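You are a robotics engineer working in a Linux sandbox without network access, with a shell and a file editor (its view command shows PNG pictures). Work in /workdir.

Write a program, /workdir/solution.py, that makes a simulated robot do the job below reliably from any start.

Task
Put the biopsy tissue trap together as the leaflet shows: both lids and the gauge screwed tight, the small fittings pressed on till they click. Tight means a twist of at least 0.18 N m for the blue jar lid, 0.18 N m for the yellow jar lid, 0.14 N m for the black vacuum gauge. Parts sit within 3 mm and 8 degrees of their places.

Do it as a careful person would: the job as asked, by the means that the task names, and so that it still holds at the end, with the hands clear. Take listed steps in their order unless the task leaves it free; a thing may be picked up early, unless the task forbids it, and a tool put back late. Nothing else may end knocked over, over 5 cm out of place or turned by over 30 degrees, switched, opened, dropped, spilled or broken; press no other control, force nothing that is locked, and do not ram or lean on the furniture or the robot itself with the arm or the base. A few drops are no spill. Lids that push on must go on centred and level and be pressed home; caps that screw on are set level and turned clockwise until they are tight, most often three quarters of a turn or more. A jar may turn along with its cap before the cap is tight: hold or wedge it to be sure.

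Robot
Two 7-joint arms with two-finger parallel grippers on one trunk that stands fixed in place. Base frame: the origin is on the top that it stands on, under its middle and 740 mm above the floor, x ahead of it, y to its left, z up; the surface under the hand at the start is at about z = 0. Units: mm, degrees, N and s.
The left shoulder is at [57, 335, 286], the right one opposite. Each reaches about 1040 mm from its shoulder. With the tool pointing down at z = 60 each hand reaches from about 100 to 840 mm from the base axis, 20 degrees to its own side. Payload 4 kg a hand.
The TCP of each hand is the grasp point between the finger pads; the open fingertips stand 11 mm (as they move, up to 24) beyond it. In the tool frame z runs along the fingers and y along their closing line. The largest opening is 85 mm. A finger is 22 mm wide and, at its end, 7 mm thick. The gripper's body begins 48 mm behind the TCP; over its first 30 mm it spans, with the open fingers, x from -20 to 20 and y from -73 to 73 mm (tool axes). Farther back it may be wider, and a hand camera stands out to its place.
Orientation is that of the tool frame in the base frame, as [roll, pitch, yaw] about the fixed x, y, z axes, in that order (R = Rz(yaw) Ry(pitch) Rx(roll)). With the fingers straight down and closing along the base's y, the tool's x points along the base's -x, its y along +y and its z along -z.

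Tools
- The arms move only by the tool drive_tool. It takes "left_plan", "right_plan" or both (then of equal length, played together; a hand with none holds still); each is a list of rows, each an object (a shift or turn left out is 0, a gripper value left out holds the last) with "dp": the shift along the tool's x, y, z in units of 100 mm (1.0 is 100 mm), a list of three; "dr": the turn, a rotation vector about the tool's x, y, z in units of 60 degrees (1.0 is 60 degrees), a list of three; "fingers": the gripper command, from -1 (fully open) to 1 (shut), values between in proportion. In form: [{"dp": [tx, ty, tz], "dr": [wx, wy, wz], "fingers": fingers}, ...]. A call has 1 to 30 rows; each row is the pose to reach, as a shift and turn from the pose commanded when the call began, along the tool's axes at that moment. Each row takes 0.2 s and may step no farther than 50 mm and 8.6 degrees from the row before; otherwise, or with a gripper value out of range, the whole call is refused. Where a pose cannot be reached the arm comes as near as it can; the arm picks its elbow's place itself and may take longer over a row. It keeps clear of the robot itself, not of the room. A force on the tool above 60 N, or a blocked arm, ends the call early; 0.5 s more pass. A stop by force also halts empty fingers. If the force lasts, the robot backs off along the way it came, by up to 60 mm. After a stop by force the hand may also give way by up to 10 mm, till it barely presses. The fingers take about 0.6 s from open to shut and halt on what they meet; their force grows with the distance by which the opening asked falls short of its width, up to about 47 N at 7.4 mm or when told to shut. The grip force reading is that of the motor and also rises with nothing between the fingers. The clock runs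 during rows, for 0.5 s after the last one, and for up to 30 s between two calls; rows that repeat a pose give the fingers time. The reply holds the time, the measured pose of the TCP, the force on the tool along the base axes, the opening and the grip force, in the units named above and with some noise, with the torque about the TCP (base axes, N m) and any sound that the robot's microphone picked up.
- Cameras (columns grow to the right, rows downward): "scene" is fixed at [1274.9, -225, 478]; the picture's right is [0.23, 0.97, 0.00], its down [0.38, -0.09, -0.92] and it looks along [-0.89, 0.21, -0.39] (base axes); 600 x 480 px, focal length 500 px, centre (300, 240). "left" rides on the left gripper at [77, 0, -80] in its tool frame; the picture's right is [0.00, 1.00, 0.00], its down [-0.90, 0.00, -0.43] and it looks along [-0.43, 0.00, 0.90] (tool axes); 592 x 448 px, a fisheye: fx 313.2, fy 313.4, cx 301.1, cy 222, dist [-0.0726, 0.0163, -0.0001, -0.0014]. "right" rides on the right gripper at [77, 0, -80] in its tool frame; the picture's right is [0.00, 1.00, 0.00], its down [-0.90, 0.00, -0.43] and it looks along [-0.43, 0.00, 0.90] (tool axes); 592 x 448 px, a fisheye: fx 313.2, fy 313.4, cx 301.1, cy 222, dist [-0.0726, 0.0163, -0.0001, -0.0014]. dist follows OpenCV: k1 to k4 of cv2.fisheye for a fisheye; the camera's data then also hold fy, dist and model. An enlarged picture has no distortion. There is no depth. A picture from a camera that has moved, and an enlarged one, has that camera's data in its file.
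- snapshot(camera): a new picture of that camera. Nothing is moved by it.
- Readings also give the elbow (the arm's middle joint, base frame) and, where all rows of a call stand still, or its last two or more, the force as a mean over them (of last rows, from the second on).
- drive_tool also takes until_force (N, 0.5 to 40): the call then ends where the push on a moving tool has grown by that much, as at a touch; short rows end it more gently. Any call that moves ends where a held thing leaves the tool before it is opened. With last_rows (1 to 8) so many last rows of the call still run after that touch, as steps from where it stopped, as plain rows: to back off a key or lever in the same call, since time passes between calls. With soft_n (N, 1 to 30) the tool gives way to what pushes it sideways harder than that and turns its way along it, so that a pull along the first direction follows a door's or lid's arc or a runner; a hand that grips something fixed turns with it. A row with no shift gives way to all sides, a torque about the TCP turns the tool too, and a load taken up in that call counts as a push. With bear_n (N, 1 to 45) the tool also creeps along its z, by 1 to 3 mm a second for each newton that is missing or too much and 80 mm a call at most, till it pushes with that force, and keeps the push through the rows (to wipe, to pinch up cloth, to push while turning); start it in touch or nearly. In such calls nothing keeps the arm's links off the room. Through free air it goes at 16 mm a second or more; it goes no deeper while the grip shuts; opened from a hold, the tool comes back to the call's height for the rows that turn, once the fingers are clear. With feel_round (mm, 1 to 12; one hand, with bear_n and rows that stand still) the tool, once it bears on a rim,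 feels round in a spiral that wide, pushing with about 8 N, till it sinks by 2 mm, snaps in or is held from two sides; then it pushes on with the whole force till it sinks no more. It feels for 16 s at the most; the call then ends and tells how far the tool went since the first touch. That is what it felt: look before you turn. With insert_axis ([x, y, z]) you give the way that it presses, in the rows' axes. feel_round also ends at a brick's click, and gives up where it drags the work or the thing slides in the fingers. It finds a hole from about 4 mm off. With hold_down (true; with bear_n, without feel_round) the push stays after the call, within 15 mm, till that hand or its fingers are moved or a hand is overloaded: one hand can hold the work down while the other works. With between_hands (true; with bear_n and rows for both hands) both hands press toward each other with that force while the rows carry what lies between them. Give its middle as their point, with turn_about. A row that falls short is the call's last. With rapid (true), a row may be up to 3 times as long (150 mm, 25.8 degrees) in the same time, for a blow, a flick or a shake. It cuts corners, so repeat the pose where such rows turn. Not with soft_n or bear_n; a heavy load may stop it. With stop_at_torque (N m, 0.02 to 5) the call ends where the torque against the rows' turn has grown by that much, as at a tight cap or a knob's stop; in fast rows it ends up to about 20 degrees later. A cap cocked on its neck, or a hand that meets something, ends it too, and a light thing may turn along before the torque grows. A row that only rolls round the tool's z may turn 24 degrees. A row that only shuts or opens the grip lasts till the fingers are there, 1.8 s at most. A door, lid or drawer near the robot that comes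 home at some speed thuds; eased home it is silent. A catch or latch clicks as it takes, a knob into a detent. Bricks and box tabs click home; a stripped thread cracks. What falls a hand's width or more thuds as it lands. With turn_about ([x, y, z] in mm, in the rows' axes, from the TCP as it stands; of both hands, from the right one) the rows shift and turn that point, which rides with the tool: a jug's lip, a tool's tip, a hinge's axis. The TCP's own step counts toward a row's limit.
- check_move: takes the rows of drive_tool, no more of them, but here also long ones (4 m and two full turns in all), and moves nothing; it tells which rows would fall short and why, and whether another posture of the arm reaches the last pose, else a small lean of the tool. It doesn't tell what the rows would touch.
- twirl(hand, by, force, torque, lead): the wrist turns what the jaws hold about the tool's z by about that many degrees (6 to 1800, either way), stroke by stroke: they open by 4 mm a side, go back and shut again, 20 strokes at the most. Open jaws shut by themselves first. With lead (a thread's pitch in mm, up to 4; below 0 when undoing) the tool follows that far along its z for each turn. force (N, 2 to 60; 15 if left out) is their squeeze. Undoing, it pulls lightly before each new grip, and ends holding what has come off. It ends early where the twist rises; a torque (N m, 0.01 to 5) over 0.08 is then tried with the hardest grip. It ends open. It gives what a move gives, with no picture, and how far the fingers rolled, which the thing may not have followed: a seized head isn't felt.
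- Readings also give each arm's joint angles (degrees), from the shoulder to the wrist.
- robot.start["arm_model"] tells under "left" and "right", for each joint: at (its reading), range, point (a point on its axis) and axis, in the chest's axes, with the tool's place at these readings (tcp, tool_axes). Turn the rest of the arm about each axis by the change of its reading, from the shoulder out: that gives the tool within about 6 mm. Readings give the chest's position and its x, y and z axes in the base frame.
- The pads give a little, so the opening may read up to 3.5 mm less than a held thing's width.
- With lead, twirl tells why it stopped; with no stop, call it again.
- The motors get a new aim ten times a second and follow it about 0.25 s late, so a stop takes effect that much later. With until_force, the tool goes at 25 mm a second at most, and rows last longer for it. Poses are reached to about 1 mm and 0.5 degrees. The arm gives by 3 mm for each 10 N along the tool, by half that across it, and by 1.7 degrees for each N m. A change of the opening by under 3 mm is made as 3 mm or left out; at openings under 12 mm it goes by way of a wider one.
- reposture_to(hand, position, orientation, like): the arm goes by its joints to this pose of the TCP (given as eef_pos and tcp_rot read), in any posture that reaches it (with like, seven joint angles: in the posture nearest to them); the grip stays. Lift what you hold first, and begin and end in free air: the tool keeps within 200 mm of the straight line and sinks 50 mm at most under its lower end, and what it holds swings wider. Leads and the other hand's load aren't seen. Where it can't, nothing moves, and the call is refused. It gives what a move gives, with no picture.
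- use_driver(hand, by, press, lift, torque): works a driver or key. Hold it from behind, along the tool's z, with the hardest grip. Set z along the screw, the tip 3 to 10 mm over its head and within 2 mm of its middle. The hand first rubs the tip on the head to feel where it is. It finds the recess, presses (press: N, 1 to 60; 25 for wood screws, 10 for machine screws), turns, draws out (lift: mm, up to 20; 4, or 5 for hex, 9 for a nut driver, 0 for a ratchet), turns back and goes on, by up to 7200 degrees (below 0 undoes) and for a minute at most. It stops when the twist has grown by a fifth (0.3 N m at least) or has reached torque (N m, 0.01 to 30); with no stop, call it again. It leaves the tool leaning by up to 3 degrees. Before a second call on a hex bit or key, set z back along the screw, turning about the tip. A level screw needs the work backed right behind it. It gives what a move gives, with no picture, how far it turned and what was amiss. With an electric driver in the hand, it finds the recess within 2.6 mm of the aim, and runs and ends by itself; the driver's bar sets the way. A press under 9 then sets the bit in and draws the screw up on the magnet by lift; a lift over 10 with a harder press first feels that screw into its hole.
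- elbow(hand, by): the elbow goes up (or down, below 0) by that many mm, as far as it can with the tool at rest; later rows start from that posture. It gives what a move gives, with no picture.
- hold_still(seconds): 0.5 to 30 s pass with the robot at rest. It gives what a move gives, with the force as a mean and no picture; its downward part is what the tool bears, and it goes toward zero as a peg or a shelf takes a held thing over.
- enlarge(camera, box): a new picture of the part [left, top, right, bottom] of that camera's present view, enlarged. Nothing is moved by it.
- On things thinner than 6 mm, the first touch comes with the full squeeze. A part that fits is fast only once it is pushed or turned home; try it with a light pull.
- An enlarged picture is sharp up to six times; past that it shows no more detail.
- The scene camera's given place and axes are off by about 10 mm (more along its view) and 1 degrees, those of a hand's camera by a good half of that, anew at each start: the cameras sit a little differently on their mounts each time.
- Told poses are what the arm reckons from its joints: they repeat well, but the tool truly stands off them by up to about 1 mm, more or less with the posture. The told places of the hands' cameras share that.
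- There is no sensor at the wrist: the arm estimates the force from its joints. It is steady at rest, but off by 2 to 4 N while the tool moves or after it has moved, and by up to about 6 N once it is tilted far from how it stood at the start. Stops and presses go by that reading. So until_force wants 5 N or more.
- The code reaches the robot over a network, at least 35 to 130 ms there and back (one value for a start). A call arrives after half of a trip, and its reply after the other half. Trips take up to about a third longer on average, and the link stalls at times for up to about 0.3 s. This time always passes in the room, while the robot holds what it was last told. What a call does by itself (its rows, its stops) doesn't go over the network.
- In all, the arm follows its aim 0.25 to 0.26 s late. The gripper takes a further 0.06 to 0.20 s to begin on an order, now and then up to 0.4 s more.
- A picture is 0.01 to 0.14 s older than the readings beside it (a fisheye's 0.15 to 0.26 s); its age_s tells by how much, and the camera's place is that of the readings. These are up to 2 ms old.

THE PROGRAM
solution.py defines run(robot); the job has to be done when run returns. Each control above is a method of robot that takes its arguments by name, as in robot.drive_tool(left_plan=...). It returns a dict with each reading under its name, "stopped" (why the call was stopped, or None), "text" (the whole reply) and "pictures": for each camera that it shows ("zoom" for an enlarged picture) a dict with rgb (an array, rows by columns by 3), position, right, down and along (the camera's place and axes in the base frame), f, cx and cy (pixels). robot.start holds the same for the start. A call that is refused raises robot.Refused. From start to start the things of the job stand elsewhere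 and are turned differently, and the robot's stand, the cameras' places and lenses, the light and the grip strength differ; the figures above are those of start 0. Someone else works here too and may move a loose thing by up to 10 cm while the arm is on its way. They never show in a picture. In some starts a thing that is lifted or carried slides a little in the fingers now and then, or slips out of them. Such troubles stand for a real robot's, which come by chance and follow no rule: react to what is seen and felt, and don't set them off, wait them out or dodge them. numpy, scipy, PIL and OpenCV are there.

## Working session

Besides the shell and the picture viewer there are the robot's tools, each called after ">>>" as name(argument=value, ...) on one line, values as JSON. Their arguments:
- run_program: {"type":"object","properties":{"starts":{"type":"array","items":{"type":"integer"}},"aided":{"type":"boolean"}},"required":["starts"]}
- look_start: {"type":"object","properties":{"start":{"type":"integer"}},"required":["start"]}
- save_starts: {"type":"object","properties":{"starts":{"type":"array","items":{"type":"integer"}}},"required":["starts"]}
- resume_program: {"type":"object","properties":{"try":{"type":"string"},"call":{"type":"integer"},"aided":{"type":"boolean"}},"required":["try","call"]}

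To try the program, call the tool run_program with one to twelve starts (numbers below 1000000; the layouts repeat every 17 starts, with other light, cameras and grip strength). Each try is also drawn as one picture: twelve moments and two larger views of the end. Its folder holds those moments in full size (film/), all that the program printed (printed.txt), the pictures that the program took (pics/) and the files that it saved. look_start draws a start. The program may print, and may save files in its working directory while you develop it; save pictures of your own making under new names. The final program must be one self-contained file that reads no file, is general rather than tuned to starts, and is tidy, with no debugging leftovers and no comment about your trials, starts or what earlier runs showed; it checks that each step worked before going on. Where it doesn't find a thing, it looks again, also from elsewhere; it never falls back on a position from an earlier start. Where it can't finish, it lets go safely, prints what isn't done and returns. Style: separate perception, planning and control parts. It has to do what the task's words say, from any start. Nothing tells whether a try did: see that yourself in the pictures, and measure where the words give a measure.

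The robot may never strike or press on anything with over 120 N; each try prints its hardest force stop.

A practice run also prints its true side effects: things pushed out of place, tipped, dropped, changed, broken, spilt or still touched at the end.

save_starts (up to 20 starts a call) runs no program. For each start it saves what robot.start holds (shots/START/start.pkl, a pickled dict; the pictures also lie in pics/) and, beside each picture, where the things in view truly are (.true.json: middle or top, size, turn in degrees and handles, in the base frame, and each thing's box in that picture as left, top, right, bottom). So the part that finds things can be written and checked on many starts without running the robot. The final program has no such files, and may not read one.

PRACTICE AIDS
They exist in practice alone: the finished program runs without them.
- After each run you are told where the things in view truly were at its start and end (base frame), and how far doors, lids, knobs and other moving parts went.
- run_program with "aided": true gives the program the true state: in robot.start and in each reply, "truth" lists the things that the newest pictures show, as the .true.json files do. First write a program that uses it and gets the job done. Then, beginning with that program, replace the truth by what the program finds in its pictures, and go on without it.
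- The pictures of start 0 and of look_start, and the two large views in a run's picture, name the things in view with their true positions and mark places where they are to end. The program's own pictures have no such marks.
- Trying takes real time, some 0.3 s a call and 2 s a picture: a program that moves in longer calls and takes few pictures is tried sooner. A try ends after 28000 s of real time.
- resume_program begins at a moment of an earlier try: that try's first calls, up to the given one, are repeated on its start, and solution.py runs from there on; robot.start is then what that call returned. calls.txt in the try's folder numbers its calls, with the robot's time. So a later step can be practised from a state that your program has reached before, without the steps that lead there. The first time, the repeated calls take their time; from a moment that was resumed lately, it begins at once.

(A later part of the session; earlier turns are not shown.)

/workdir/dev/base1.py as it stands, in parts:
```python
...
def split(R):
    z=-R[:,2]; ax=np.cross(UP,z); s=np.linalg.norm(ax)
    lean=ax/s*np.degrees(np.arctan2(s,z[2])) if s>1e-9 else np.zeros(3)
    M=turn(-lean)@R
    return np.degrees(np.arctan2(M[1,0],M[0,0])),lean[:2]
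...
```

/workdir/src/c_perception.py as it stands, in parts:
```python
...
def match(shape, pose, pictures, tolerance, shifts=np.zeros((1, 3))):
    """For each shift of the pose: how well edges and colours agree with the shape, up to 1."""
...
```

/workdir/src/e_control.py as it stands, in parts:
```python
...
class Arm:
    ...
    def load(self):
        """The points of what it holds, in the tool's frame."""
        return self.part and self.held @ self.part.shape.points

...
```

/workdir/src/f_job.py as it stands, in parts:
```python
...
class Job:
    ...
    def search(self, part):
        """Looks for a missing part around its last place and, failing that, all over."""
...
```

View /tmp/m.png

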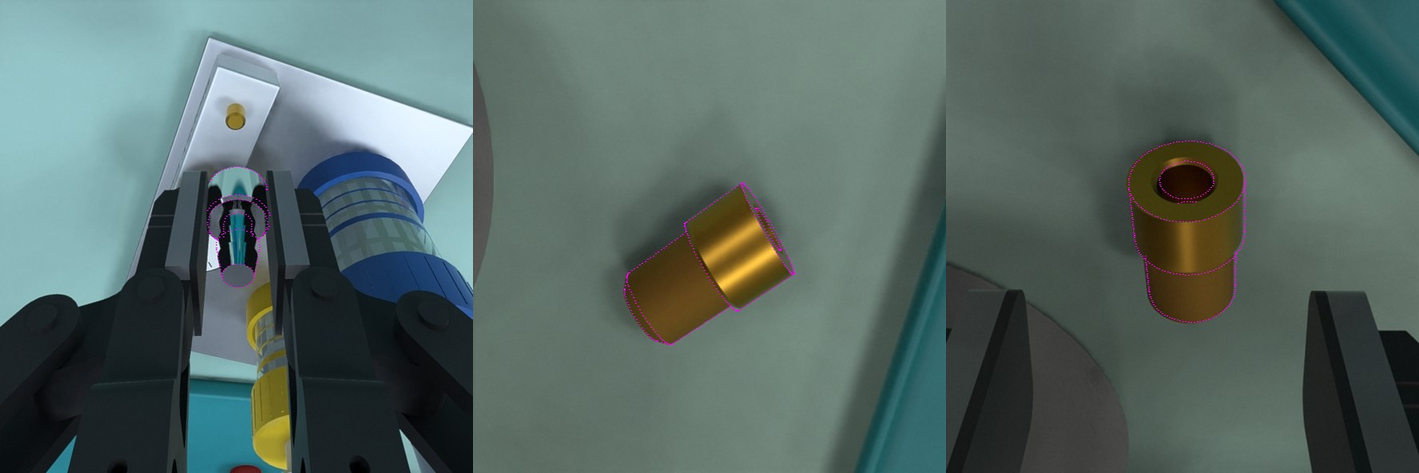

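```bash
cd /workdir && c() { awk -F'[][ ]+' -v a=$2 -v b=$3 '$2>=a && $2<=b' runs/029_start$1/log.txt | sed 's/hardest press.*N//' | cut -c1-250; echo; }; c 0 274 278; c 28 284 287; c 28 684 687; c 2 632 635;  c 20 188 195; grep -h "until_force" runs/029_start*/log.txt | grep -c .
```

```text
[274 510]     r 2  [362.   33.9  90.9] F [-0.1  0.3  1.3] Mz 0.14 op 46.5
[275 511]     r 2  [363.   33.9  94.1] F [ 0.3  0.6 -0.8] Mz 0.13 op 46.5
[276 512]     r 2  [362.6  33.3  90.7] F [0.5 1.3 1.1] Mz 0.39 op 46.5
[276 512] centre 3 [0.05, -0.17, -0.05] rot [-0.1 -0.1  0.2]
[277 513]     r 3 {'until_force': 7} [362.7  34.7  90.5] F [1.  1.5 1.4] Mz 0.19 op 46.5 stopped in row 3 (right hand): the force on the tool changed by as much as was asked; the commanded pose now l
[278 514]     r 2  [362.7  33.6  95.4] F [ 0.   0.3 -0.1] Mz 0.11 op 46.5
[278 514] insert yellow lid False foot-seat [ 0.2  0.2 16. ] F [ 0.   0.3 -0.1]

[284 484]     r 2  [348.3   9.2  93.9] F [ 2.3 -0.6 -2.3] Mz 0.1 op 46.0 head pan, tilt: [3.1, 62.2]
[285 485]     r 2  [348.4   9.5  91.3] F [ 1.7 -1.9 -1.6] Mz 0.13 op 46.0 head pan, tilt: [3.1, 62.2]
[285 485] centre 7 [0.04, 0.17, 0.2] rot [-0.   0.1  0.1]
[286 486]     r 3 {'until_force': 7} [348.6   9.7  89.8] F [ 3.3 -1.3 -1.5] Mz 0.19 op 46.0 head pan, tilt: [3.1, 62.2] stopped in row 3 (right hand): the force on the tool changed by as much as was asked; the commanded pose now l
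[287 487]     r 2  [348.5   9.6  96.1] F [ 2.  -1.6 -1.9] Mz 0.01 op 46.0 head pan, tilt: [3.1, 62.2]
[287 487] insert yellow lid False foot-seat [ 0.1  0.3 16.3] F [ 2.  -1.6 -1.9]

[684 1123]     r 6  [411.8 -37.   72.9] F [ 1.9 -1.1  0.3] Mz 0.15 op 25.5 head pan, tilt: [3.1, 62.2]
[685 1124]     r 2  [411.7 -36.7  61.9] F [ 1.4 -1.6 -1.1] Mz 0.08 op 25.5 head pan, tilt: [3.1, 62.2]
[685 1124] centre 1 [0.28, 0.18, -0.39] rot [ 0.1  0.1 -0.1]
[686 1126]     r 5 {'until_force': 7} [411.8 -36.2  58.3] F [ 1.4 -1.  -0.2] Mz -0.05 op 25.5 head pan, tilt: [3.1, 62.2] stopped in row 4 (right hand): the force on the tool changed by as much as was asked; the commanded pose now l
[687 1127]     r 2  [411.7 -36.8  66.8] F [ 2.3 -0.6 -2.6] Mz 0.06 op 25.5 head pan, tilt: [3.1, 62.2]
[687 1127] insert regulator knob False foot-seat [ 0.3  0.1 16.5] F [ 2.3 -0.6 -2.6]

[632 1078]     l 6  [417.2 -15.1  74.2] F [0.9 0.  1.3] Mz 0.18 op 25.6
[633 1079]     l 2  [416.9 -15.1  63.4] F [-0.8 -0.4  1.3] Mz 0.14 op 25.6
[633 1079] centre 1 [0.14, 0.16, 0.5] rot [ 0. -0. -0.]
[634 1081]     l 5 {'until_force': 7} [416.9 -15.4  59.1] F [-0.9 -0.1  1.9] Mz 0.2 op 25.6 stopped in row 5 (left hand): the force on the tool changed by as much as was asked; the commanded pose now li
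[635 1082]     l 2  [417.  -15.5  67.5] F [0.2 1.7 1.1] Mz 0.07 op 25.6
[635 1082] insert regulator knob False foot-seat [ 0.2 -0.2 16.6] F [0.2 1.7 1.1]

[188 331] check_part blue lid True 0.72 moved [ 0.  -0.5  0. ] err [-0.2  1.  -0.5] tilt 0.0/0
[189 332]     r 2  [ 706.1 -128.    68.8] F [-0.6 -1.   0.6] Mz 0.17 op 76.5
[190 334]     r 8 {'until_force': 10} [ 707.8 -125.4   37.4] F [0.3 1.  6.8] Mz 0.19 op 77.5
[191 335]     r 2  [ 708.4 -127.6   31.3] F [4.7 1.5 4.8] Mz 0.18 op 78.9
[192 336]     r 2  [ 703.2 -129.5   27.5] F [1.3 0.5 4.4] Mz 0.11 op 78.9
[192 336] TROUBLE the right hand fell short of its goal
[193 338]     r 9  [ 702.3 -130.5  196.5] F [ 0.  -1.2  0.2] Mz 0.11 op 76.5
[194 341]     r 9  [ 649.6 -137.3  127.7] F [-0.9 -0.7 -0.5] Mz 0.19 op 76.5
[195 341] check_part blue lid False 0.00 moved [0. 0. 0.] err [ 39.8 -44.   -0.5] tilt 0.0/0
[195 341] TROUBLE the blue lid is not in its place

146
```

```bash
cd /workdir && for s in 0 28 20 2; do echo "== $s"; grep -B3 "] insert " runs/029_start$s/log.txt | grep "until_force\|insert\|feel_round" | sed 's/hardest press.*N//; s/head pan, tilt: [^]]*]//; s/(.* hand): the force on the tool changed.*//; s/Mz [-0-9.]* //' | cut -c1-150 | paste -sd'|' | sed 's/|\(\[[0-9 ]*\] insert[^|]*\)|/ \1\n/g' | sed 's/\[[0-9 ]*\]  *//; s/  */ /g; s/{.until_force.: /{/g' ; done | cut -c1-230
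```

```text
== 0
r 7 {7} [410.3 -37.9 77.6] F [0.5 1.9 1.7] op 48.3 stopped in row 7 [93 198] insert collecting jar True foot-seat [0.3 0.3 1. ] F [0.5 1.9 1.7]
r 7 {7} [363. 33.5 60.5] F [-1.1 0. 4. ] op 38.9 [122 240] insert overflow jar True foot-seat [0.4 0.5 0.5] F [-1.1 0. 4. ]
r 22 {7} [411.3 -36.5 98.5] F [0.6 0.7 4.5] op 40.7 [143 278] insert tissue basket True foot-seat [1.2 0.2 4.4] F [0.6 0.7 4.5]
r 18 {7} [364.3 31.8 99.5] F [1.8 0.5 0.2] op 31.3 stopped in row 14 |[167 317] r 6 {12} [364.1 32.2 85.6] F [ 0.8 -3. 9.5] op 31.3 [167 317] insert float cage True foot-seat [ 0.9 -0.9 8.8] F [ 0.8 -3. 9.5]
r 7 {7} [362.5 34.6 95.1] F [-0.5 0.2 4.5] op 23.9 [188 349] insert float True foot-seat [ 0.2 0.6 41.3] F [-0.5 0.2 4.5]
r 3 {7} [410.7 -37.4 100.1] F [1.1 0. 1.7] op 55.9 stopped in row 3 [210 386] insert blue lid True foot-seat [-0.5 0.1 7.9] F [1.1 0. 1.7]
r 3 {7} [362.7 34.7 90.5] F [1. 1.5 1.4] op 46.5 stopped in row 3 [278 514] insert yellow lid False foot-seat [ 0.2 0.2 16. ] F [ 0. 0.3 -0.1]
r 3 {'bear_n': 10, 'feel_round': 4} [365.4 35.3 88. ] F [-5.3 3.3 5. ] op 46.5 the right tool went since the first touch: [2.5, 0.5,|[289 543] r 1 {12} [365.6 34.7 88.4] F [-6. 2.4 7.6] op 46.5 [289 543] insert yellow lid True foo
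l 5 {7} [410.2 -36.4 122.6] F [-0.7 0.4 5.5] op 17.9 [412 779] insert check valve True foot-seat [ 0.7 -0.1 2.4] F [-0.7 0.4 5.5]
r 5 {7} [363. 34.1 112.6] F [ 0.8 -0.7 7.5] op 35.2 [475 895] insert air filter True foot-seat [ 0.6 -0.2 2.7] F [ 0.8 -0.7 7.5]
r 6 {7} [386.9 -0.6 162.7] F [-0.3 0.6 2.1] op 12.0 stopped in row 6 [512 949] insert link pipe True foot-seat [0.3 0.3 2.3] F [-0.3 0.6 2.1]
r 4 {7} [466.5 15.8 59.7] F [-1.4 -0.7 7.2] op 38.0 |[536 984] insert vacuum gauge True foot-seat [ 0.5 -0.1 4.7] F [-1.4 -0.7 7.2]
== 28
r 7 {7} [309.4 -66. 71.7] F [ 3.3 -1.3 0.6] op 49.7 stopped in row 7 [103 210] insert collecting jar True foot-seat [ 0.6 -0.3 0.4] F [ 3.3 -1.3 0.6]
r 7 {7} [348.3 9.3 60.9] F [ 1.7 -1. 0.7] op 39.6 [124 238] insert overflow jar True foot-seat [0.2 0.5 0.4] F [ 1.7 -1. 0.7]
r 22 {7} [310.3 -65.1 98.9] F [ 2.5 -1. 1.7] op 40.7 [145 272] insert tissue basket True foot-seat [0.5 0.5 5.1] F [ 2.5 -1. 1.7]
r 18 {7} [349.2 9.2 85.6] F [ 1.2 -0.3 1.6] op 31.5 [166 302] insert float cage True foot-seat [0.1 0. 4.8] F [ 1.2 -0.3 1.6]
r 7 {7} [349.7 9.3 95.1] F [ 3.2 -0.4 0.1] op 23.7 [189 332] insert float True foot-seat [ 0.1 0.4 40.4] F [ 3.2 -0.4 0.1]
r 3 {7} [309.9 -64.7 99.7] F [ 3.3 -0.3 0.3] op 55.9 stopped in row 3 [216 368] insert blue lid True foot-seat [0.1 0.2 8. ] F [ 3.3 -0.3 0.3]
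r 3 {7} [348.6 9.7 89.8] F [ 3.3 -1.3 -1.5] op 46.0 stopped in row 3 [287 487] insert yellow lid False foot-seat [ 0.1 0.3 16.3] F [ 2. -1.6 -1.9]
r 3 {7} [348.1 10. 89.2] F [ 2.6 -0.9 -0.1] op 46.0 stopped in row 3 |[294 511] r 3 {'bear_n': 10, 'feel_round': 4} [345.6 9.3 87.2] F [ 5.3 -3.3 7. ] op 46.0 the right tool went since the first touch: [-2.4, -0. [295 512] insert 
r 5 {7} [310.1 -64.9 121.9] F [ 2.1 -2.3 5.3] op 17.7 [398 699] insert check valve True foot-seat [0.2 0.4 1.6] F [ 2.1 -2.3 5.3]
r 5 {7} [347.9 10.2 112.6] F [ 1.7 -0.2 3.3] op 35.6 [452 783] insert air filter True foot-seat [0.7 0.5 2.2] F [ 1.7 -0.2 3.3]
r 6 {7} [328.9 -27.3 163.1] F [2.3 0.2 6.2] op 12.0 [488 832] insert link pipe True foot-seat [0.2 0.2 1.5] F [2.3 0.2 6.2]
r 4 {7} [383. -88.8 58.4] F [2.1 0.3 0. ] op 38.0 stopped in row 4 [517 868] insert vacuum gauge True foot-seat [-0.2 -0.6 2.7] F [2.1 0.3 0. ]
r 5 {7} [ 363.5 -133.4 50.6] F [ 2.8 -0.7 2.2] op 17.9 stopped in row 5 [657 1083] insert hose barb True foot-seat [ 0.2 -0.3 1.2] F [ 2.8 -0.7 2.2]
r 5 {7} [411.8 -36.2 58.3] F [ 1.4 -1. -0.2] op 25.5 stopped in row 4 [687 1127] insert regulator knob False foot-seat [ 0.3 0.1 16.5] F [ 2.3 -0.6 -2.6]
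r 5 {7} [411.6 -37.3 52.4] F [ 1.4 -1.2 0.2] op 25.5 stopped in row 5 |[695 1135] insert regulator knob True foot-seat [ 0.1 -0.1 2.2] F [ 1.4 -1.2 0.2]
== 20
r 7 {7} [538.3 65.2 70.8] F [-1.1 -0.8 1.6] op 48.3 [87 186] insert collecting jar True foot-seat [ 0.1 -0. 0.1] F [-1.1 -0.8 1.6]
r 7 {7} [483.7 1.6 61. ] F [-3. -3. 4.8] op 38.4 [108 215] insert overflow jar True foot-seat [ 0.1 -0.2 0.7] F [-3. -3. 4.8]
r 22 {7} [539. 65.8 98.4] F [-1.2 -1.6 2.4] op 40.8 [129 247] insert tissue basket True foot-seat [0.3 1.1 5.8] F [-1.2 -1.6 2.4]
r 17 {7} [483.7 1.7 85.5] F [-0.2 -3.1 2.7] op 32.0 [150 275] insert float cage True foot-seat [0.1 0.2 5.1] F [-0.2 -3.1 2.7]
r 7 {7} [483.5 1.1 95. ] F [-1.2 -1.4 0.2] op 23.5 [177 312] insert float True foot-seat [-0.6 -0. 40. ] F [-1.2 -1.4 0.2]
r 3 {7} [539.1 65.2 100.1] F [-1.3 -1.5 4.8] op 56.4 [227 389] insert blue lid True foot-seat [0.5 0.6 7.8] F [-1.3 -1.5 4.8]
r 3 {7} [485. 1.6 89.4] F [-1.2 -2.4 5.1] op 46.2 [293 508] insert yellow lid True foot-seat [-0.5 -0.1 8.1] F [-1.2 -2.4 5.1]
l 5 {7} [539.1 66.2 122.3] F [-0.5 -2.3 3.1] op 17.7 [376 662] insert check valve True foot-seat [0.4 0. 1.8] F [-0.5 -2.3 3.1]
r 5 {7} [493.5 -7.2 105.3] F [-2. -0.8 4.2] op 35.4 stops so far: 1 [411 737] insert air filter True foot-seat [0.3 0.8 2.1] F [-2. -0.8 4.2]
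r 6 {7} [511.8 34. 163.1] F [-1. -0.3 3.8] op 11.9 stops so far: 1 [438 778] insert link pipe True foot-seat [0.2 0.2 0.8] F [-1. -0.3 3.8]
r 4 {7} [472.3 106. 58.5] F [-0.6 -1. -0.2] op 38.1 stops so far: 1 stopped in row 4 |[463 811] insert vacuum gauge True foot-seat [-0.7 0.3 3.1] F [-0.6 -1. -0.2]
== 2
l 7 {7} [435.1 86.7 75.8] F [-1.6 -0.3 5.9] op 48.4 [84 183] insert collecting jar True foot-seat [ 0.1 -0.1 0.6] F [-1.6 -0.3 5.9]
l 7 {7} [483.4 17.2 60.8] F [-1.4 0. 2.8] op 38.4 [105 214] insert overflow jar True foot-seat [-0.2 -0.1 -0. ] F [-1.4 0. 2.8]
l 22 {7} [436.2 85.2 98.7] F [-1.5 0.1 1.5] op 40.8 [126 248] insert tissue basket True foot-seat [ 0.3 -1. 4.4] F [-1.5 0.1 1.5]
l 18 {7} [483.9 17.1 85.4] F [-1.4 -0.3 2.6] op 32.4 [155 287] insert float cage True foot-seat [ 0.5 -0. 5.4] F [-1.4 -0.3 2.6]
l 7 {7} [484.8 16.8 95.2] F [-1.2 -0.7 -0.8] op 23.6 [184 324] insert float True foot-seat [ 0.3 0.4 40.1] F [-1.2 -0.7 -0.8]
l 3 {7} [436.3 85.7 100.1] F [-1.3 1.3 6. ] op 56.0 [209 359] insert blue lid True foot-seat [ 0. -0.2 7.8] F [-1.3 1.3 6. ]
l 3 {7} [484. 16.7 88.5] F [-1.5 1.2 5.1] op 46.4 [277 482] insert yellow lid True foot-seat [ 0.1 -0.2 8.7] F [-1.5 1.2 5.1]
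l 5 {7} [436.2 86.5 122.6] F [-0.9 1. 7.2] op 17.6 [363 643] insert check valve True foot-seat [ 0.2 -0.2 2.3] F [-0.9 1. 7.2]
l 5 {7} [484.5 18.1 112.3] F [-0.8 0.4 5.6] op 35.6 [410 725] insert air filter True foot-seat [ 0.2 -0.4 2.3] F [-0.8 0.4 5.6]
l 6 {7} [462.9 53.6 162. ] F [-1.2 0.9 4.5] op 12.0 [439 772] insert link pipe True foot-seat [0.1 0.2 0.2] F [-1.2 0.9 4.5]
l 4 {7} [380.7 32.8 58.8] F [-0.9 1.1 4.6] op 38.0 [460 804] insert vacuum gauge True foot-seat [-0.1 0.2 3.2] F [-0.9 1.1 4.6]
l 5 {7} [357. 71.1 51.2] F [-0.4 1.3 4.3] op 17.6 [607 1041] insert hose barb True foot-seat [-0.3 0.1 1.1] F [-0.4 1.3 4.3]
l 5 {7} [416.9 -15.4 59.1] F [-0.9 -0.1 1.9] op 25.6 stopped in row 5 [635 1082] insert regulator knob False foot-seat [ 0.2 -0.2 16.6] F [0.2 1.7 1.1]
l 5 {7} [417. -15.5 58.3] F [1.4 0.1 1.9] op 25.6 stopped in row 4 |[650 1105] l 3 {'bear_n': 10, 'feel_round': 4} [414.5 -15.8 53. ] F [-1.9 -0.8 2.7] op 25.6 the left tool went since the first touch: [-2.1, -0. [651 1107] insert
l 5 {7} [440.3 -54.1 50.2] F [-1.1 0.5 5.5] op 17.6|[706 1208] insert silencer True foot-seat [ 0.2 -0.5 1.7] F [-1.1 0.5 5.5]
```

```bash
cd /workdir && c() { awk -F'[][ ]+' -v a=$2 -v b=$3 '$2>=a && $2<=b' runs/029_start$1/log.txt | sed 's/hardest press.*N//; s/head pan, tilt: [^]]*]//' | cut -c1-$4; echo; }; c 0 160 174 210; c 0 270 272 200; c 0 279 296 300; c 28 276 279 200; c 28 288 302 300 | grep -v "  r [0-9]*  \["
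```

```text
[161 306] held float cage 0.73 foot [-3.4  0.1 67.6] moved [-3.4  0.  -3.9] rot [ 0.1 -3.8 -0. ] err [ 1.5 -1.2 -0.2] tilt 3.9/1
[161 306] check_stand True 0.86 [411.2  14.6  -0.9] yaw 123.8 moved [ 0.1 -0.2  0.4]
[161 306] seat float cage [ 0.6 -0.2  0. ]
[162 309]     r 7  [363.3  32.7 142.6] F [0.1 2.2 0.3] Mz 0.26 op 31.3
[163 310]     r 2  [363.6  32.  131.8] F [0.6 2.2 1.2] Mz 0.21 op 31.3
[164 311]     r 2  [363.5  32.1 134.3] F [ 0.   1.7 -0.2] Mz 0.28 op 31.3
[165 312]     r 2  [363.6  32.5 132.2] F [0.1 1.7 1. ] Mz 0.33 op 31.3
[165 312] centre 3 [0.12, 0.13, 0.42] rot [-0.   0.2 -0.2]
[166 315]     r 18 {'until_force': 7} [364.3  31.8  99.5] F [1.8 0.5 0.2] Mz 0.05 op 31.3 stopped in row 14 (right hand): the force on the tool changed by as much as was asked; the commanded pose now 
[167 317]     r 6 {'until_force': 12} [364.1  32.2  85.6] F [ 0.8 -3.   9.5] Mz 0.28 op 31.3
[167 317] insert float cage True foot-seat [ 0.9 -0.9  8.8] F [ 0.8 -3.   9.5]
[168 319]     r 2  [364.   32.3  85.7] F [0.9 1.1 2. ] Mz 0.22 op 52.4
[169 320]     r 3  [364.   32.1 109.5] F [ 0.2  1.5 -1.7] Mz 0.21 op 52.4
[170 322]     r 8  [395.7 -15.7 157. ] F [ 0.1  2.7 -0.8] Mz 0.25 op 52.4
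[172 322] check_stand True 0.87 [411.4  14.3  -1. ] yaw 123.8 moved [ 0.2 -0.2 -0.1]
[172 322] mounted float cage 0.96 [ 2.  -0.3  3.2] err [0.1 0.6 1.7] tilt 0.4/0
[172 322] ===== float real 418
[173 329]     r 25  [188.   43.5 125.5] F [1.5 1.6 1.1] Mz 0.2 op 44.4
[174 329] check_part float True 0.98 moved [0.3 0.9 0.1] err [ 0.6 -0.2  0.1] tilt 0.0/0

[270 506]     r 27  [378.5   9.3 129.9] F [1.4 0.2 1. ] Mz 0.23 op 46.5
[272 506] held yellow lid 0.79 foot [-0.7  0.1 26.6] moved [-0.2  0.1 -0.9] rot [-0.  -0.4 -0. ] err [-0.2  1.   0.8] tilt 0.6/0
[272 506] check_stand True 0.88 [411.5  14.9  -0.8] yaw 124.1 moved [ 0.2 -0.2  0.4]
[272 506] seat yellow lid [ 0.5 -0.   0. ]

[279 516]     r 7  [379.6   7.7 129.5] F [-0.4  2.4 -0.1] Mz 0.11 op 46.5
[281 516] held yellow lid 0.77 foot [-0.5  0.3 26.2] moved [ 0.2  0.2 -0.4] rot [-0.   0.1 -0. ] err [-0.   0.7  1.8] tilt 0.4/0
[281 516] check_stand True 0.88 [411.8  15.   -0.6] yaw 124.0 moved [0.3 0.1 0.3]
[281 516] seat yellow lid [ 0.7 -0.1  0. ]
[282 519]     r 7  [362.8  32.4 101.3] F [-0.2  0.9  0.1] Mz 0.35 op 46.5
[283 520]     r 2  [362.4  33.1  90.7] F [0.1 1.8 0.5] Mz 0.07 op 46.5
[284 521]     r 2  [362.4  34.   93.5] F [-0.3  1.9 -0.4] Mz 0.03 op 46.5
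[285 522]     r 2  [362.7  33.3  90.4] F [-0.4  1.4 -0.2] Mz 0.08 op 46.5
[285 522] centre 3 [-0.08, -0.3, -0.21] rot [ 0.1 -0.2 -0.1]
[286 524]     r 3 {'until_force': 7} [362.5  34.6  90.2] F [0.3 0.6 1.7] Mz 0.03 op 46.5 stopped in row 3 (right hand): the force on the tool changed by as much as was asked; the commanded pose now l
[287 541]     r 3 {'bear_n': 10, 'feel_round': 4} [365.4  35.3  88. ] F [-5.3  3.3  5. ] Mz 0.42 op 46.5 the right tool went since the first touch: [2.5, 0.5, -1.6]
[288 542]     r 4 {'bear_n': 2} [365.6  34.5  88.5] F [-4.2  4.   2. ] Mz 0.42 op 46.5
[289 543]     r 1 {'until_force': 12} [365.6  34.7  88.4] F [-6.   2.4  7.6] Mz 0.41 op 46.5
[289 543] insert yellow lid True foot-seat [2.1 0.9 9.1] F [-6.   2.4  7.6]
[290 545]     r 2  [365.4  34.7  88.4] F [0.7 2.9 0.3] Mz 0.43 op 66.0
[291 546]     r 3  [368.2  33.6 124.6] F [ 0.3  0.9 -0.1] Mz 0.15 op 66.0
[292 549]     r 9  [398.5 -16.3 178.8] F [-0.6  2.3  0.6] Mz 0.29 op 66.0
[294 549] check_stand True 0.87 [412.1  15.4  -0.9] yaw 123.5 moved [ 0.4  0.4 -0.4]
[294 549] mounted yellow lid 0.86 [0.9 0.7 8.3] err [0.8 0.2 1.6] tilt 0.1/0
[295 553]     r 15  [364.2  34.  125.1] F [0.2 0.9 1.1] Mz 0.3 op 58.0
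[296 555]     r 5  [363.4  33.9  86.1] F [-0.1  1.2  2.8] Mz 0.32 op 58.0

[277 476] held yellow lid 0.79 foot [ 0.6 -0.5 26.1] moved [ 0.6 -0.5 -1.3] rot [-0.  -0.7 -0. ] err [-0.2  1.6  1.5] tilt 0.6/0
[277 476] check_stand True 0.83 [355.3 -40.7  -0. ] yaw 63.0 moved [ 0.2  0.1 -0.3]
[277 476] seat yellow lid [ 0.3 -0.6  0. ]
[278 478]     r 7  [348.5   9.1 101.9] F [ 2.7 -0.6 -1.5] Mz 0.12 op 46.0 
[279 479]     r 2  [347.8   8.5  91.1] F [ 0.3 -1.2 -0.6] Mz 0.06 op 46.0 

[290 489] held yellow lid 0.82 foot [ 0.9 -0.8 25.7] moved [ 0.2 -0.3 -0.5] rot [ 0. -0.  0.] err [0.4 1.9 1.5] tilt 0.6/0
[290 489] check_stand True 0.84 [355.3 -40.6  -0.1] yaw 63.1 moved [-0.1  0.1 -0.1]
[290 489] seat yellow lid [ 0.2 -0.5  0. ]
[292 493] centre 1 [-0.19, -0.13, 0.19] rot [0.  0.1 0.1]
[293 494]     r 3 {'until_force': 7} [348.1  10.   89.2] F [ 2.6 -0.9 -0.1] Mz 0.03 op 46.0  stopped in row 3 (right hand): the force on the tool changed by as much as was asked; the commanded pose now l
[294 511]     r 3 {'bear_n': 10, 'feel_round': 4} [345.6   9.3  87.2] F [ 5.3 -3.3  7. ] Mz 0.09 op 46.0 the right tool went since the first touch: [-2.4, -0.2, -0.4] 
[295 512]     r 4 {'bear_n': 2} [345.6   9.2  87.1] F [ 5.2 -2.   2.8] Mz 0.0 op 46.0 
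[295 512] insert yellow lid True foot-seat [-2.5  0.1  7.9] F [ 5.2 -2.   2.8]
[300 518] check_stand True 0.87 [355.2 -41.3  -0.4] yaw 63.0 moved [-0.1 -0.7 -0.2]
[300 518] mounted yellow lid 0.84 [0.  1.2 7.8] err [0.4 0.4 1.7] tilt 0.2/0
```

```bash
cd /workdir && cat > dev/errs.py <<'E'
import re,sys,glob,collections,numpy as np
np.set_printoptions(precision=1,suppress=True,linewidth=220)
R=collections.defaultdict(list)
num=lambda s:np.array(s.split(),float)
for d in sys.argv[1:]:
    for l in open(d+'/log.txt'):
        m=re.match(r'\[\d+ \d+\] held (.*?) ([-\d.]+) foot \[(.*?)\] moved \[(.*?)\] rot \[(.*?)\] err \[(.*?)\] tilt ([\d.]+)/(\d+)',l)
        if m: R[m[1],'held'].append((float(m[2]),*num(m[4]),num(m[5])[1],num(m[6])[2]))
        m=re.match(r'\[\d+ \d+\] mounted (.*?) ([-\d.]+) \[(.*?)\] err \[(.*?)\]',l)
        if m: R[m[1],'mounted'].append((float(m[2]),*num(m[3]),num(m[4])[2]))
for (n,k),v in R.items():
    v=np.array(v)[:6]
    if k=='held': print(f'{n:15s} held  dx',v[:,1],'dy',v[:,2],'dz',v[:,3],'ry',v[:,4],'errz',v[:,5])
    else: print(f'{n:15s} mount z',v[:,3],'errz',v[:,4])
E
python3 dev/errs.py runs/029_start*; python3 - <<'E'
import json,glob
f=sorted(glob.glob('/workdir/shots/0/pics/*scene*.true.json')+glob.glob('/workdir/shots/0/*scene*.true.json'))[0]
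T=json.load(open(f)); T=T if isinstance(T,list) else T.get('things',T)
for t in T: print(t['name'],t.get('size'))
E
```

```text
collecting jar  held  dx [ 1.   1.  -0.4  0.3] dy [ 0.2  0.6 -0.2 -0.2] dz [ 5.9  4.9 -0.3 -0.2] ry [-0.3 -0.3 -0.6 -0.5] errz [ 0.6  0.6 -0.3 -0.2]
collecting jar  mount z [1.1 0.1 1.  0.5] errz [0.1 0.2 1.  0.5]
overflow jar    held  dx [-0.5 -0.1 -0.4  0.3] dy [ 0.5  0.5 -0.4 -0.2] dz [-0.2 -0.  -0.5 -0.3] ry [-0.6 -0.6 -0.8 -0.8] errz [ 0.3  0.2 -0.1  0.1]
overflow jar    mount z [1.3 1.1 1.3 0.9] errz [0.2 0.5 1.3 0.5]
tissue basket   held  dx [-1.  -0.6 -0.8 -0.3] dy [ 0.5  0.2  0.  -0.2] dz [ 0.5  0.3 -1.   0.1] ry [-0.3 -0.5 -0.7 -0.5] errz [-0.6 -0.1  0.6  0.1]
tissue basket   mount z [2.3 2.3 2.  1.6] errz [0.4 1.  1.2 0.6]
float cage      held  dx [-3.4 -0.4 -0.1 -0. ] dy [ 0.   0.5 -0.4 -1.1] dz [-3.9 -0.4 -0.6  0.1] ry [-3.8 -0.5 -0.3 -0.6] errz [-0.2  0.3  0.7 -0.6]
float cage      mount z [3.2 2.1 2.4 2.8] errz [1.7 0.9 1.8 2. ]
float           held  dx [-0.9 -0.3 -0.7  0.5] dy [-0.4  0.6 -0.6 -0.9] dz [ 0.3  0.  -0.1  0. ] ry [-0.9 -0.8 -0.8 -0.9] errz [-0.5 -0.4 -0.1  0.5]
float           mount z [2.2 1.  1.2 1.5] errz [0.9 0.5 1.5 0.5]
blue lid        held  dx [-0.5  0.6 -0.1  0.1] dy [ 0.   0.9 -0.4 -0.1] dz [-1.  -1.5 -1.5 -1.4] ry [-0.8 -0.8 -0.6 -0.5] errz [0.9 1.4 1.5 1.1]
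blue lid        mount z [8.6 2.8 8.7 3.5 8.4 2.4] errz [1.2 0.7 1.3 1.4 1.5 1.5]
yellow lid      held  dx [-0.2  0.2  0.9 -0.3  0.6  0.2] dy [ 0.1  0.2  0.9 -0.5 -0.5 -0.3] dz [-0.9 -0.4 -1.1 -2.  -1.3 -0.5] ry [-0.4  0.1 -0.5 -0.5 -0.7 -0. ] errz [0.8 1.8 1.4 1.7 1.5 1.5]
yellow lid      mount z [8.3 2.4 8.7 3.  8.2 1.9] errz [1.6 0.6 1.2 1.2 1.2 1.3]
check valve     held  dx [ 0.   0.6 -0.2  1.  -0.1  1. ] dy [-0.1  0.4 -0.   0.7 -0.1 -0.1] dz [-0.5 -0.5 -0.8  0.1 -0.5 -0.8] ry [-0.3 -0.   0.   0.   0.1 -0.2] errz [0.5 1.3 0.2 0.4 0.7 0.9]
check valve     mount z [3.  2.5 2.2 2.3] errz [0.8 0.2 0.7 0.3]
air filter      held  dx [ 0.2  0.1  0.3  0.7 -0.   0.5] dy [ 0.3  0.4 -0.2  0.   0.4 -0.7] dz [-0.2  0.8 -0.7 -0.4 -0.5 -0.6] ry [ 0.1  0.1  0.1 -0.3  0.1  0.1] errz [0.3 0.  0.9 0.7 0.8 1.3]
air filter      mount z [2.8 2.2 2.5 2.2] errz [-0.2  0.2  0.8  0.2]
link pipe       held  dx [-0.3 -0.  -0.1  0.3] dy [ 0.1  0.7 -0.5 -0.6] dz [-0.1 -0.2 -0.   0. ] ry [-0.1  0.1  0.   0.1] errz [-0.4 -0.6  0.3 -0.3]
link pipe       mount z [1.  0.6 1.  0.9] errz [-1.9 -1.4 -0.5 -0.9]
vacuum gauge    held  dx [ 0.3  0.   0.  -0.4] dy [ 0.2  0.9 -0.7 -0.4] dz [ 0.2 -0.2 -0.2  0.1] ry [ 0.1 -0.3 -0.7 -0.3] errz [ 0.1 -0.1  0.8 -0.5]
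vacuum gauge    mount z [ 3.  -0.3  2.9 -0.2  3.8  0.5] errz [0.  0.  0.2 0.2 0.7 0.8]
hose barb       held  dx [ 0.4  0.1 -0.4  0.1 -0.2  0.2] dy [-0.3  0.1  0.1 -0.1 -0.1  0.1] dz [-0.3 -0.1 -0.3  0.1 -0.1  0.1] ry [ 0.2  0.  -0.  -0.1  0.   0. ] errz [ 0.5  0.3  0.7  0.8  1.  -0.1]
hose barb       mount z [1.1 1. ] errz [0.4 0.2]
regulator knob  held  dx [1.  0.2 0.7 0.4] dy [ 0.8  0.1 -0.4  0.1] dz [-0.9 -0.1 -0.8  0.1] ry [-0.1 -0.3 -0.2 -0.1] errz [0.7 1.  0.6 1.2]
regulator knob  mount z [2.4 3.2] errz [1.9 2.4]
silencer        held  dx [1.3 0.5] dy [0.8 0.9] dz [-0.4 -0.2] ry [0.2 0. ] errz [0.9 0.5]
silencer        mount z [1.7] errz [0.2]
trap stand [200.0, 132.0, 31.0]
collecting jar [50.0, 50.0, 70.0]
overflow jar [40.0, 40.0, 56.0]
green tissue basket [42.0, 42.0, 75.0]
white float cage [32.0, 32.0, 61.0]
orange float [24.0, 24.0, 28.0]
grey link pipe [101.0, 17.0, 41.0]
blue jar lid [56.0, 56.0, 31.0]
yellow jar lid [46.0, 46.0, 31.0]
purple check valve [18.0, 18.0, 33.0]
white air filter [36.0, 36.0, 47.0]
silver hose barb [18.0, 18.0, 32.0]
black vacuum gauge [38.0, 38.0, 26.0]
red regulator knob [26.0, 26.0, 18.0]
brass silencer [18.0, 18.0, 28.0]
trap leaflet [420.0, 193.0, 265.0]
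```

```bash
cd /workdir && for s in 0 28 20 2; do for p in "blue lid" "yellow lid" "vacuum gauge"; do python3 - "$s" "$p" <<'E'
import sys,re
L=open(f'/workdir/runs/029_start{sys.argv[1]}/log.txt').read().split('\n')
out=[]
for i,l in enumerate(L):
    if f'stroke {sys.argv[2]}' in l:
        mz=[float(re.search(r'Mz ([-\d.]+)',x)[1]) for x in L[i-7:i] if 'Mz' in x]
        # move, grip, bear, roll, bear2, release, back
        out.append(f"{l.split(': ')[1].split()[0]}:{mz[-4]-mz[-5]:+.2f}")
print(sys.argv[1],sys.argv[2][:6],' '.join(out))
E
done; done; awk -F'[][ ]+' '$2>=252 && $2<=261' runs/029_start0/log.txt | cut -c1-140
```

```text
0 blue l 270:+0.24 269:+0.39 44:+0.22 44:+0.31 44:+0.12
0 yellow 270:+0.05 270:+0.16 44:+0.29 44:+0.21 44:+0.18
0 vacuum 105:+0.14 105:+0.01 105:+0.08 105:+0.01 105:+0.12 105:-0.05 105:+0.19 105:-0.34 105:+0.21 86:-0.21 54:-0.12 7:-0.05 2:+0.03
28 blue l 270:-0.02 270:+0.22 44:+0.15 44:+0.20 44:+0.30
28 yellow 270:+0.00 270:+0.20 44:+0.24 45:+0.08 45:+0.23
28 vacuum 110:+0.24 110:-0.01 110:+0.01 110:-0.13 109:+0.08 110:+0.05 110:-0.03 110:+0.01 110:+0.11 42:+0.00 54:-0.19 3:-0.40 12:-0.42 10:-0.02 4:-0.08
20 blue l 270:+0.24 269:+0.24 44:+0.46 44:+0.40 44:+0.46
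20 yellow 270:+0.14 270:+0.09 45:+0.17 44:+0.11 44:+0.27
20 vacuum 85:+0.05 85:+0.07 85:+0.17 85:-0.02 85:+0.13 85:+0.10 85:+0.05 84:+0.01 85:+0.05 85:+0.09 85:+0.03 85:-0.05 61:-0.01 2:-0.18 3:-0.16
2 blue l 270:+0.06 269:+0.30 44:+0.26 45:+0.29 44:+0.24
2 yellow 269:-0.05 270:+0.31 45:+0.15 44:+0.03 44:+0.07
2 vacuum 95:+0.01 95:-0.02 95:+0.06 95:-0.03 95:+0.00 95:+0.03 95:-0.08 95:-0.01 95:+0.12 95:+0.03 81:+0.12 49:-0.24 2:-0.15 7:-0.04
[252 472]     r 2  [411.  -37.8  88.1] F [0.  1.  0.3] Mz 0.09 op 68.1
[253 473]     r 3  [410.5 -38.   88.3] F [0.5 0.5 0.4] Mz 0.11 op 68.1
[253 473] stroke blue lid 45 at 42: 44 False
[254 475]     r 4  [410.7 -38.1 129.8] F [ 0.2  0.9 -1.8] Mz 0.29 op 68.1
[255 478]     r 13  [451.6 -80.3 187.2] F [-0.9  2.   0.3] Mz 0.04 op 68.1
[258 481] check_stand True 0.88 [411.3  15.   -1.3] yaw 124.0 moved [-0.3  0.5 -0.7]
[258 481] mounted blue lid 0.83 [ 0.6 -0.2  2.8] err [0.6 0.1 0.7] tilt 0.3/0
[258 481] ===== yellow lid real 613
[259 488]     r 30  [484.6 119.7 123.9] F [0.9 1.3 1.2] Mz 0.09 op 65.1
[260 489]     r 1  [484.7 119.8 124.1] F [1.1 1.1 0.6] Mz 0.07 op 65.1
[261 489] check_part yellow lid True 0.87 moved [0.1 0.1 0. ] err [ 1.2 -0.4 -0.5] tilt 0.0/0
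```

```bash
cd /workdir && for d in runs/*; do n=$(grep -c -i "lid" $d/printed.txt 2>/dev/null); echo -n "$(basename $d):$n "; done; echo; ls dev; ls runs/029_start2 | grep -v "^o0\|state"; tail -3 runs/029_start2/calls.txt; tail -5 runs/029_start2/printed.txt
```

```text
002_start0:1 003_start0:0 004_start0:0 005_start0:0 006_start0:0 007_start0:0 008_start0:1 009_start0:5 010_start0:7 011_start0:15 012_start0:0 013_start0:0 014_start0:0 015_start0:0 016_start0:0 017_start0:0 018_start0:0 019_start0:0 020_start0:0 021_start0:0 022_start0:0 023_start0:2 024_start0:0 025_start0:0 025_start2:0 025_start28:0 026_start18:0 026_start20:0 026_start21:0 026_start22:0 026_start23:0 026_start24:0 026_start25:0 026_start26:0 026_start27:0 026_start29:0 026_start30:0 026_start31:0 027_start0:0 027_start28:0 028_start0:1 028_start2:1 028_start20:1 028_start26:1 029_start0:1 029_start2:0 029_start20:2 029_start28:1 
base0.py
base1.py
data.py
e1.py
e10.py
e11.py
e12.py
e13.py
e14.py
e15.py
e2.py
e3.py
e4.py
e5.py
e6.py
e7.py
e8.py
e9.py
ed.py
errs.py
geo.py
lib.py
m1.py
m2.py
m3.py
m4.py
m5.py
mont.py
pr.sh
scenes
util.py
calls.txt
film
film.png
log.txt
pics
printed.txt
solution.py
715 1221.1 s drive_tool
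716 1222.3 s drive_tool
717 1228.5 s drive_tool
Trying again: the hose barb slipped out of the fingers.
   at call 580
[589 1010] read_part hose barb [517.5  75.5 168. ] [518.6  78.5  -0. ] err [-1.4 -0.5 -0. ] tilt 0.0/0
[635 1082] insert regulator knob False foot-seat [ 0.2 -0.2 16.6] F [0.2 1.7 1.1]
[717 1228] END undone [] real 1529
```

```bash
cd /workdir && cut -c1-170 runs/010_start0/printed.txt | tail -32; echo ------; cut -c1-170 runs/011_start0/printed.txt | tail -50; echo; tail -32 runs/011_start0/solution.py | cut -c1-170
```

```text
161.9 r drive p=[409.5 -37.7 101.1] y=110.1 F=[0.1, 1.6, 1.5] Mz=0.39 op=56.4 ff=46.9 stopped in row 8 (right hand): touch
163.7 r drive p=[410.4 -36.9 100.6] y=110.1 F=[-5.6, -2.8, 34.4] Mz=0.42 op=56.4 ff=46.7
165.6 r drive p=[410.7 -36.6 100.2] y=80.5 F=[-6.9, -3.0, 34.2] Mz=0.37 op=56.4 ff=47.1
   TRUTH collecting jar [410.0, -36.0, 41.0] 116.0 1 [6.0, 76.0]
   TRUTH blue jar lid [410.0, -36.0, 89.0] 171.0 1 [73.0, 105.0]
167.6 r drive p=[410.4 -36.5  99.7] y=50.5 F=[-5.2, -3.4, 33.1] Mz=0.31 op=56.4 ff=47.1
   TRUTH collecting jar [410.0, -36.0, 41.0] 116.0 0 [6.0, 76.0]
   TRUTH blue jar lid [410.0, -36.0, 89.0] 141.0 1 [73.0, 104.0]
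169.5 r drive p=[411.1 -36.1  99.1] y=20.5 F=[-5.8, -2.3, 35.9] Mz=0.21 op=56.4 ff=46.8
   TRUTH collecting jar [410.0, -36.0, 41.0] 115.0 1 [6.0, 76.0]
   TRUTH blue jar lid [410.0, -36.0, 88.0] 111.0 1 [72.0, 104.0]
171.5 r drive p=[411.2 -36.2  98.6] y=-9.8 F=[-7.7, -1.9, 35.6] Mz=0.35 op=56.4 ff=46.5
   TRUTH collecting jar [410.0, -37.0, 41.0] 115.0 1 [6.0, 76.0]
   TRUTH blue jar lid [411.0, -36.0, 88.0] 80.0 1 [72.0, 104.0]
173.4 r drive p=[410.5 -36.5  98.1] y=-39.7 F=[-6.0, -2.7, 35.1] Mz=0.12 op=56.4 ff=46.8
   TRUTH collecting jar [410.0, -37.0, 41.0] 115.0 0 [6.0, 76.0]
   TRUTH blue jar lid [410.0, -36.0, 88.0] 50.0 0 [72.0, 103.0]
175.4 r drive p=[410.6 -36.5  97.7] y=-69.7 F=[-7.3, -2.7, 35.4] Mz=0.24 op=56.4 ff=47.0
   TRUTH collecting jar [410.0, -37.0, 41.0] 115.0 0 [6.0, 76.0]
   TRUTH blue jar lid [410.0, -36.0, 87.0] 20.0 0 [72.0, 103.0]
177.4 r drive p=[410.8 -36.4  97.4] y=-99.5 F=[-7.5, -1.9, 35.6] Mz=0.28 op=56.4 ff=47.2
   TRUTH collecting jar [410.0, -36.0, 41.0] 115.0 0 [6.0, 76.0]
   TRUTH blue jar lid [410.0, -36.0, 87.0] -9.0 0 [71.0, 103.0]
------
177.4 r  p=[410.9 -36.5  97.3] y=-99.5 F=[-7.5, -1.9, 35.6] Mz=0.28 op=56.4 ff=46.4
178.4 r drive p=[409.5 -38.2  81. ] y=-99.6 F=[0.1, 1.0, 0.4] Mz=0.04 op=72.5 ff=0.0
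182.9 r drive p=[409.7 -38.   81.3] y=-179.5 F=[-0.5, 1.9, -0.2] Mz=0.45 op=72.5 ff=0.0
183.9 r drive p=[409.9 -37.4  97.3] y=-179.7 F=[0.3, 0.2, -2.5] Mz=0.17 op=72.5 ff=0.1
185.8 r drive p=[409.9 -37.4  97.2] y=-179.7 F=[0.3, 0.0, -2.4] Mz=0.18 op=55.7 ff=46.5
   TRUTH collecting jar [410.0, -37.0, 41.0] 115.0 0 [6.0, 76.0]
   TRUTH blue jar lid [410.0, -37.0, 87.0] -9.0 0 [72.0, 103.0]
187.8 r drive p=[410.4 -36.2  93.7] y=-179.6 F=[-2.5, -4.8, 39.2] Mz=0.32 op=55.2 ff=45.3
189.4 r drive p=[410.3 -36.1  92. ] y=160.6 F=[-2.9, -4.9, 39.6] Mz=0.25 op=55.2 ff=44.7
   TRUTH collecting jar [410.0, -36.0, 41.0] 115.0 0 [6.0, 76.0]
   TRUTH blue jar lid [410.0, -36.0, 87.0] -33.0 0 [71.0, 102.0]
191.2 r drive p=[410.6 -36.   90.8] y=140.5 F=[-4.4, -5.8, 39.6] Mz=0.22 op=55.2 ff=44.5
   TRUTH collecting jar [410.0, -36.0, 41.0] 115.0 0 [6.0, 76.0]
   TRUTH blue jar lid [410.0, -36.0, 86.0] -53.0 0 [71.0, 102.0]
192.9 r drive p=[410.3 -36.4  89.7] y=120.4 F=[-4.3, -5.5, 37.4] Mz=0.25 op=55.2 ff=44.1
   TRUTH collecting jar [410.0, -36.0, 41.0] 114.0 0 [6.0, 76.0]
   TRUTH blue jar lid [410.0, -36.0, 86.0] -73.0 0 [70.0, 102.0]
194.7 r drive p=[410.3 -36.   88.1] y=100.7 F=[-6.5, -4.4, 40.2] Mz=0.5 op=55.2 ff=44.4
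   TRUTH collecting jar [410.0, -36.0, 41.0] 114.0 0 [6.0, 76.0]
   TRUTH blue jar lid [410.0, -36.0, 86.0] -93.0 0 [70.0, 102.0]
196.4 r drive p=[410.6 -35.7  86.1] y=80.5 F=[-5.9, -4.9, 37.8] Mz=0.43 op=55.2 ff=43.7
   TRUTH collecting jar [410.0, -36.0, 41.0] 114.0 1 [5.0, 76.0]
   TRUTH blue jar lid [410.0, -36.0, 86.0] -113.0 1 [70.0, 102.0]
198.2 r drive p=[410.7 -35.4  84.5] y=60.4 F=[-6.0, -4.3, 37.9] Mz=0.15 op=55.2 ff=43.2
   TRUTH collecting jar [410.0, -36.0, 41.0] 114.0 1 [6.0, 76.0]
   TRUTH blue jar lid [410.0, -36.0, 86.0] -134.0 1 [70.0, 101.0]
199.9 r drive p=[411.1 -35.4  82.7] y=40.4 F=[-4.6, -4.2, 38.1] Mz=0.54 op=55.2 ff=44.0
   TRUTH collecting jar [410.0, -36.0, 41.0] 114.0 0 [6.0, 76.0]
   TRUTH blue jar lid [410.0, -36.0, 85.0] -154.0 0 [69.0, 101.0]
201.7 r drive p=[411.6 -35.5  81.1] y=20.2 F=[-4.9, -4.7, 38.5] Mz=0.43 op=55.2 ff=43.5
   TRUTH collecting jar [410.0, -36.0, 41.0] 114.0 1 [6.0, 76.0]
   TRUTH blue jar lid [410.0, -36.0, 85.0] -174.0 1 [69.0, 101.0]
203.5 r drive p=[411.8 -36.   79.1] y=0.1 F=[-6.0, -4.3, 38.9] Mz=0.35 op=55.2 ff=43.0
   TRUTH collecting jar [410.0, -36.0, 41.0] 114.0 0 [6.0, 76.0]
   TRUTH blue jar lid [410.0, -36.0, 85.0] 166.0 0 [69.0, 101.0]
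205.2 r drive p=[411.8 -36.7  77.1] y=-19.4 F=[-4.1, -4.8, 38.4] Mz=0.33 op=55.2 ff=42.9
   TRUTH collecting jar [410.0, -36.0, 41.0] 114.0 0 [6.0, 76.0]
   TRUTH blue jar lid [410.0, -36.0, 85.0] 147.0 0 [69.0, 100.0]
207.0 r drive p=[411.7 -37.   75.2] y=-39.7 F=[-4.6, -5.6, 37.2] Mz=0.18 op=55.2 ff=43.1
   TRUTH collecting jar [410.0, -36.0, 41.0] 113.0 0 [6.0, 76.0]
   TRUTH blue jar lid [410.0, -36.0, 84.0] 126.0 0 [69.0, 100.0]
208.7 r drive p=[411.2 -37.1  74.1] y=-59.5 F=[-7.0, -7.5, 39.6] Mz=0.35 op=55.2 ff=43.2
   TRUTH collecting jar [410.0, -36.0, 41.0] 113.0 0 [6.0, 76.0]
   TRUTH blue jar lid [410.0, -36.0, 84.0] 107.0 0 [68.0, 100.0]
210.5 r drive p=[410.7 -37.1  72.2] y=-79.6 F=[-6.1, -6.4, 38.0] Mz=0.45 op=55.2 ff=43.3
   TRUTH collecting jar [410.0, -36.0, 41.0] 113.0 1 [5.0, 76.0]
   TRUTH blue jar lid [410.0, -36.0, 84.0] 86.0 1 [68.0, 100.0]
212.2 r drive p=[410.6 -36.5  69.6] y=-99.3 F=[-7.0, -5.9, 37.5] Mz=0.2 op=54.7 ff=43.7
   TRUTH collecting jar [410.0, -36.0, 41.0] 113.0 1 [5.0, 76.0]
   TRUTH blue jar lid [410.0, -36.0, 84.0] 66.0 1 [68.0, 100.0]

    return np.c_[cam['f']*q[:,0]/q[:,2]+cam['cx'],cam['f']*q[:,1]/q[:,2]+cam['cy']]
def tip(w): return 24-(56.9-np.sqrt(57.15**2-(w/2-5.5)**2))
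def fc(w): return float(np.clip(1-w/42.5,-1,1))
def still(A,n=2,f=None,**kw): return A.drive([{} if f is None else {'fingers':f}]*n,**kw)
def dz(A,d,n=1,**kw): return A.drive([{'dp':[0,0,d*(i+1)/n/100]} for i in range(n)],**kw)
SP=np.array([411.3,14.15,0]); SR=turn([0,0,124])
def S(x,y,z=0): return SP+SR@[x,y,z]
def pick(A,xy,top,depth,w,yaw,lift=150,f=1):
    p=np.r_[xy,top-depth+tip(w)]; R=down(yaw)
    A.go(np.r_[xy,max(A.p[2],lift)],R,f=fc(min(85,w+24)),hold=1)
    A.go(p+[0,0,30],R,hold=1); A.go(p,R,step=15,hold=1); still(A,2,f)
    A.go(np.r_[xy,lift],R,step=30)
def film(g,P,rad=70,tag=''):
    c=SCENE; u=proj(c,P)[0]; k=rad*.55
    r=g.robot.enlarge(camera='scene',box=[u[0]-k*1.25,u[1]-k,u[0]+k*1.25,u[1]+k]); return r
def truth(g,*names):
    r=g.robot.snapshot(camera='scene')
    for t in r['truth']:
        if any(n in t['name'] for n in names): print('   TRUTH',*[v for k,v in t.items() if k not in('size','box')])
SCENE={"position": [1274.9, -225.0, 478.0], "right": [0.2316, 0.9728, 0.0], "down": [0.3824, -0.091, -0.9195], "along": [-0.8945, 0.2129, -0.3931], "f": 500.0, "cx": 300.
FISH={"f": 313.2, "cx": 301.1, "cy": 222.0, "fy": 313.4, "dist": [-0.0726, 0.0163, -0.0001, -0.0014], "model": "fisheye"}
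def run(robot):
    g=Rig(robot); L,A=g.L,g.Rt
    tg=S(-42,30)
    A.show()
    p=A.p; A.drive([{'dp':[0,0,-.01],'fingers':fc(72)}]*2)
    A.drive([{'dr':[0,0,-(i+1)*20/60]} for i in range(14)])
    A.go(np.r_[tg[:2],p[2]],hold=1,v=True); still(A,2,1); truth(g,'blue','collecting')
    still(A,6,bear_n=40)
    for k in range(14):
        A.drive([{'dr':[0,0,(i+1)*4/60]} for i in range(5)],bear_n=40); truth(g,'blue','collecting')
    film(g,tg+[0,0,60],70)
```

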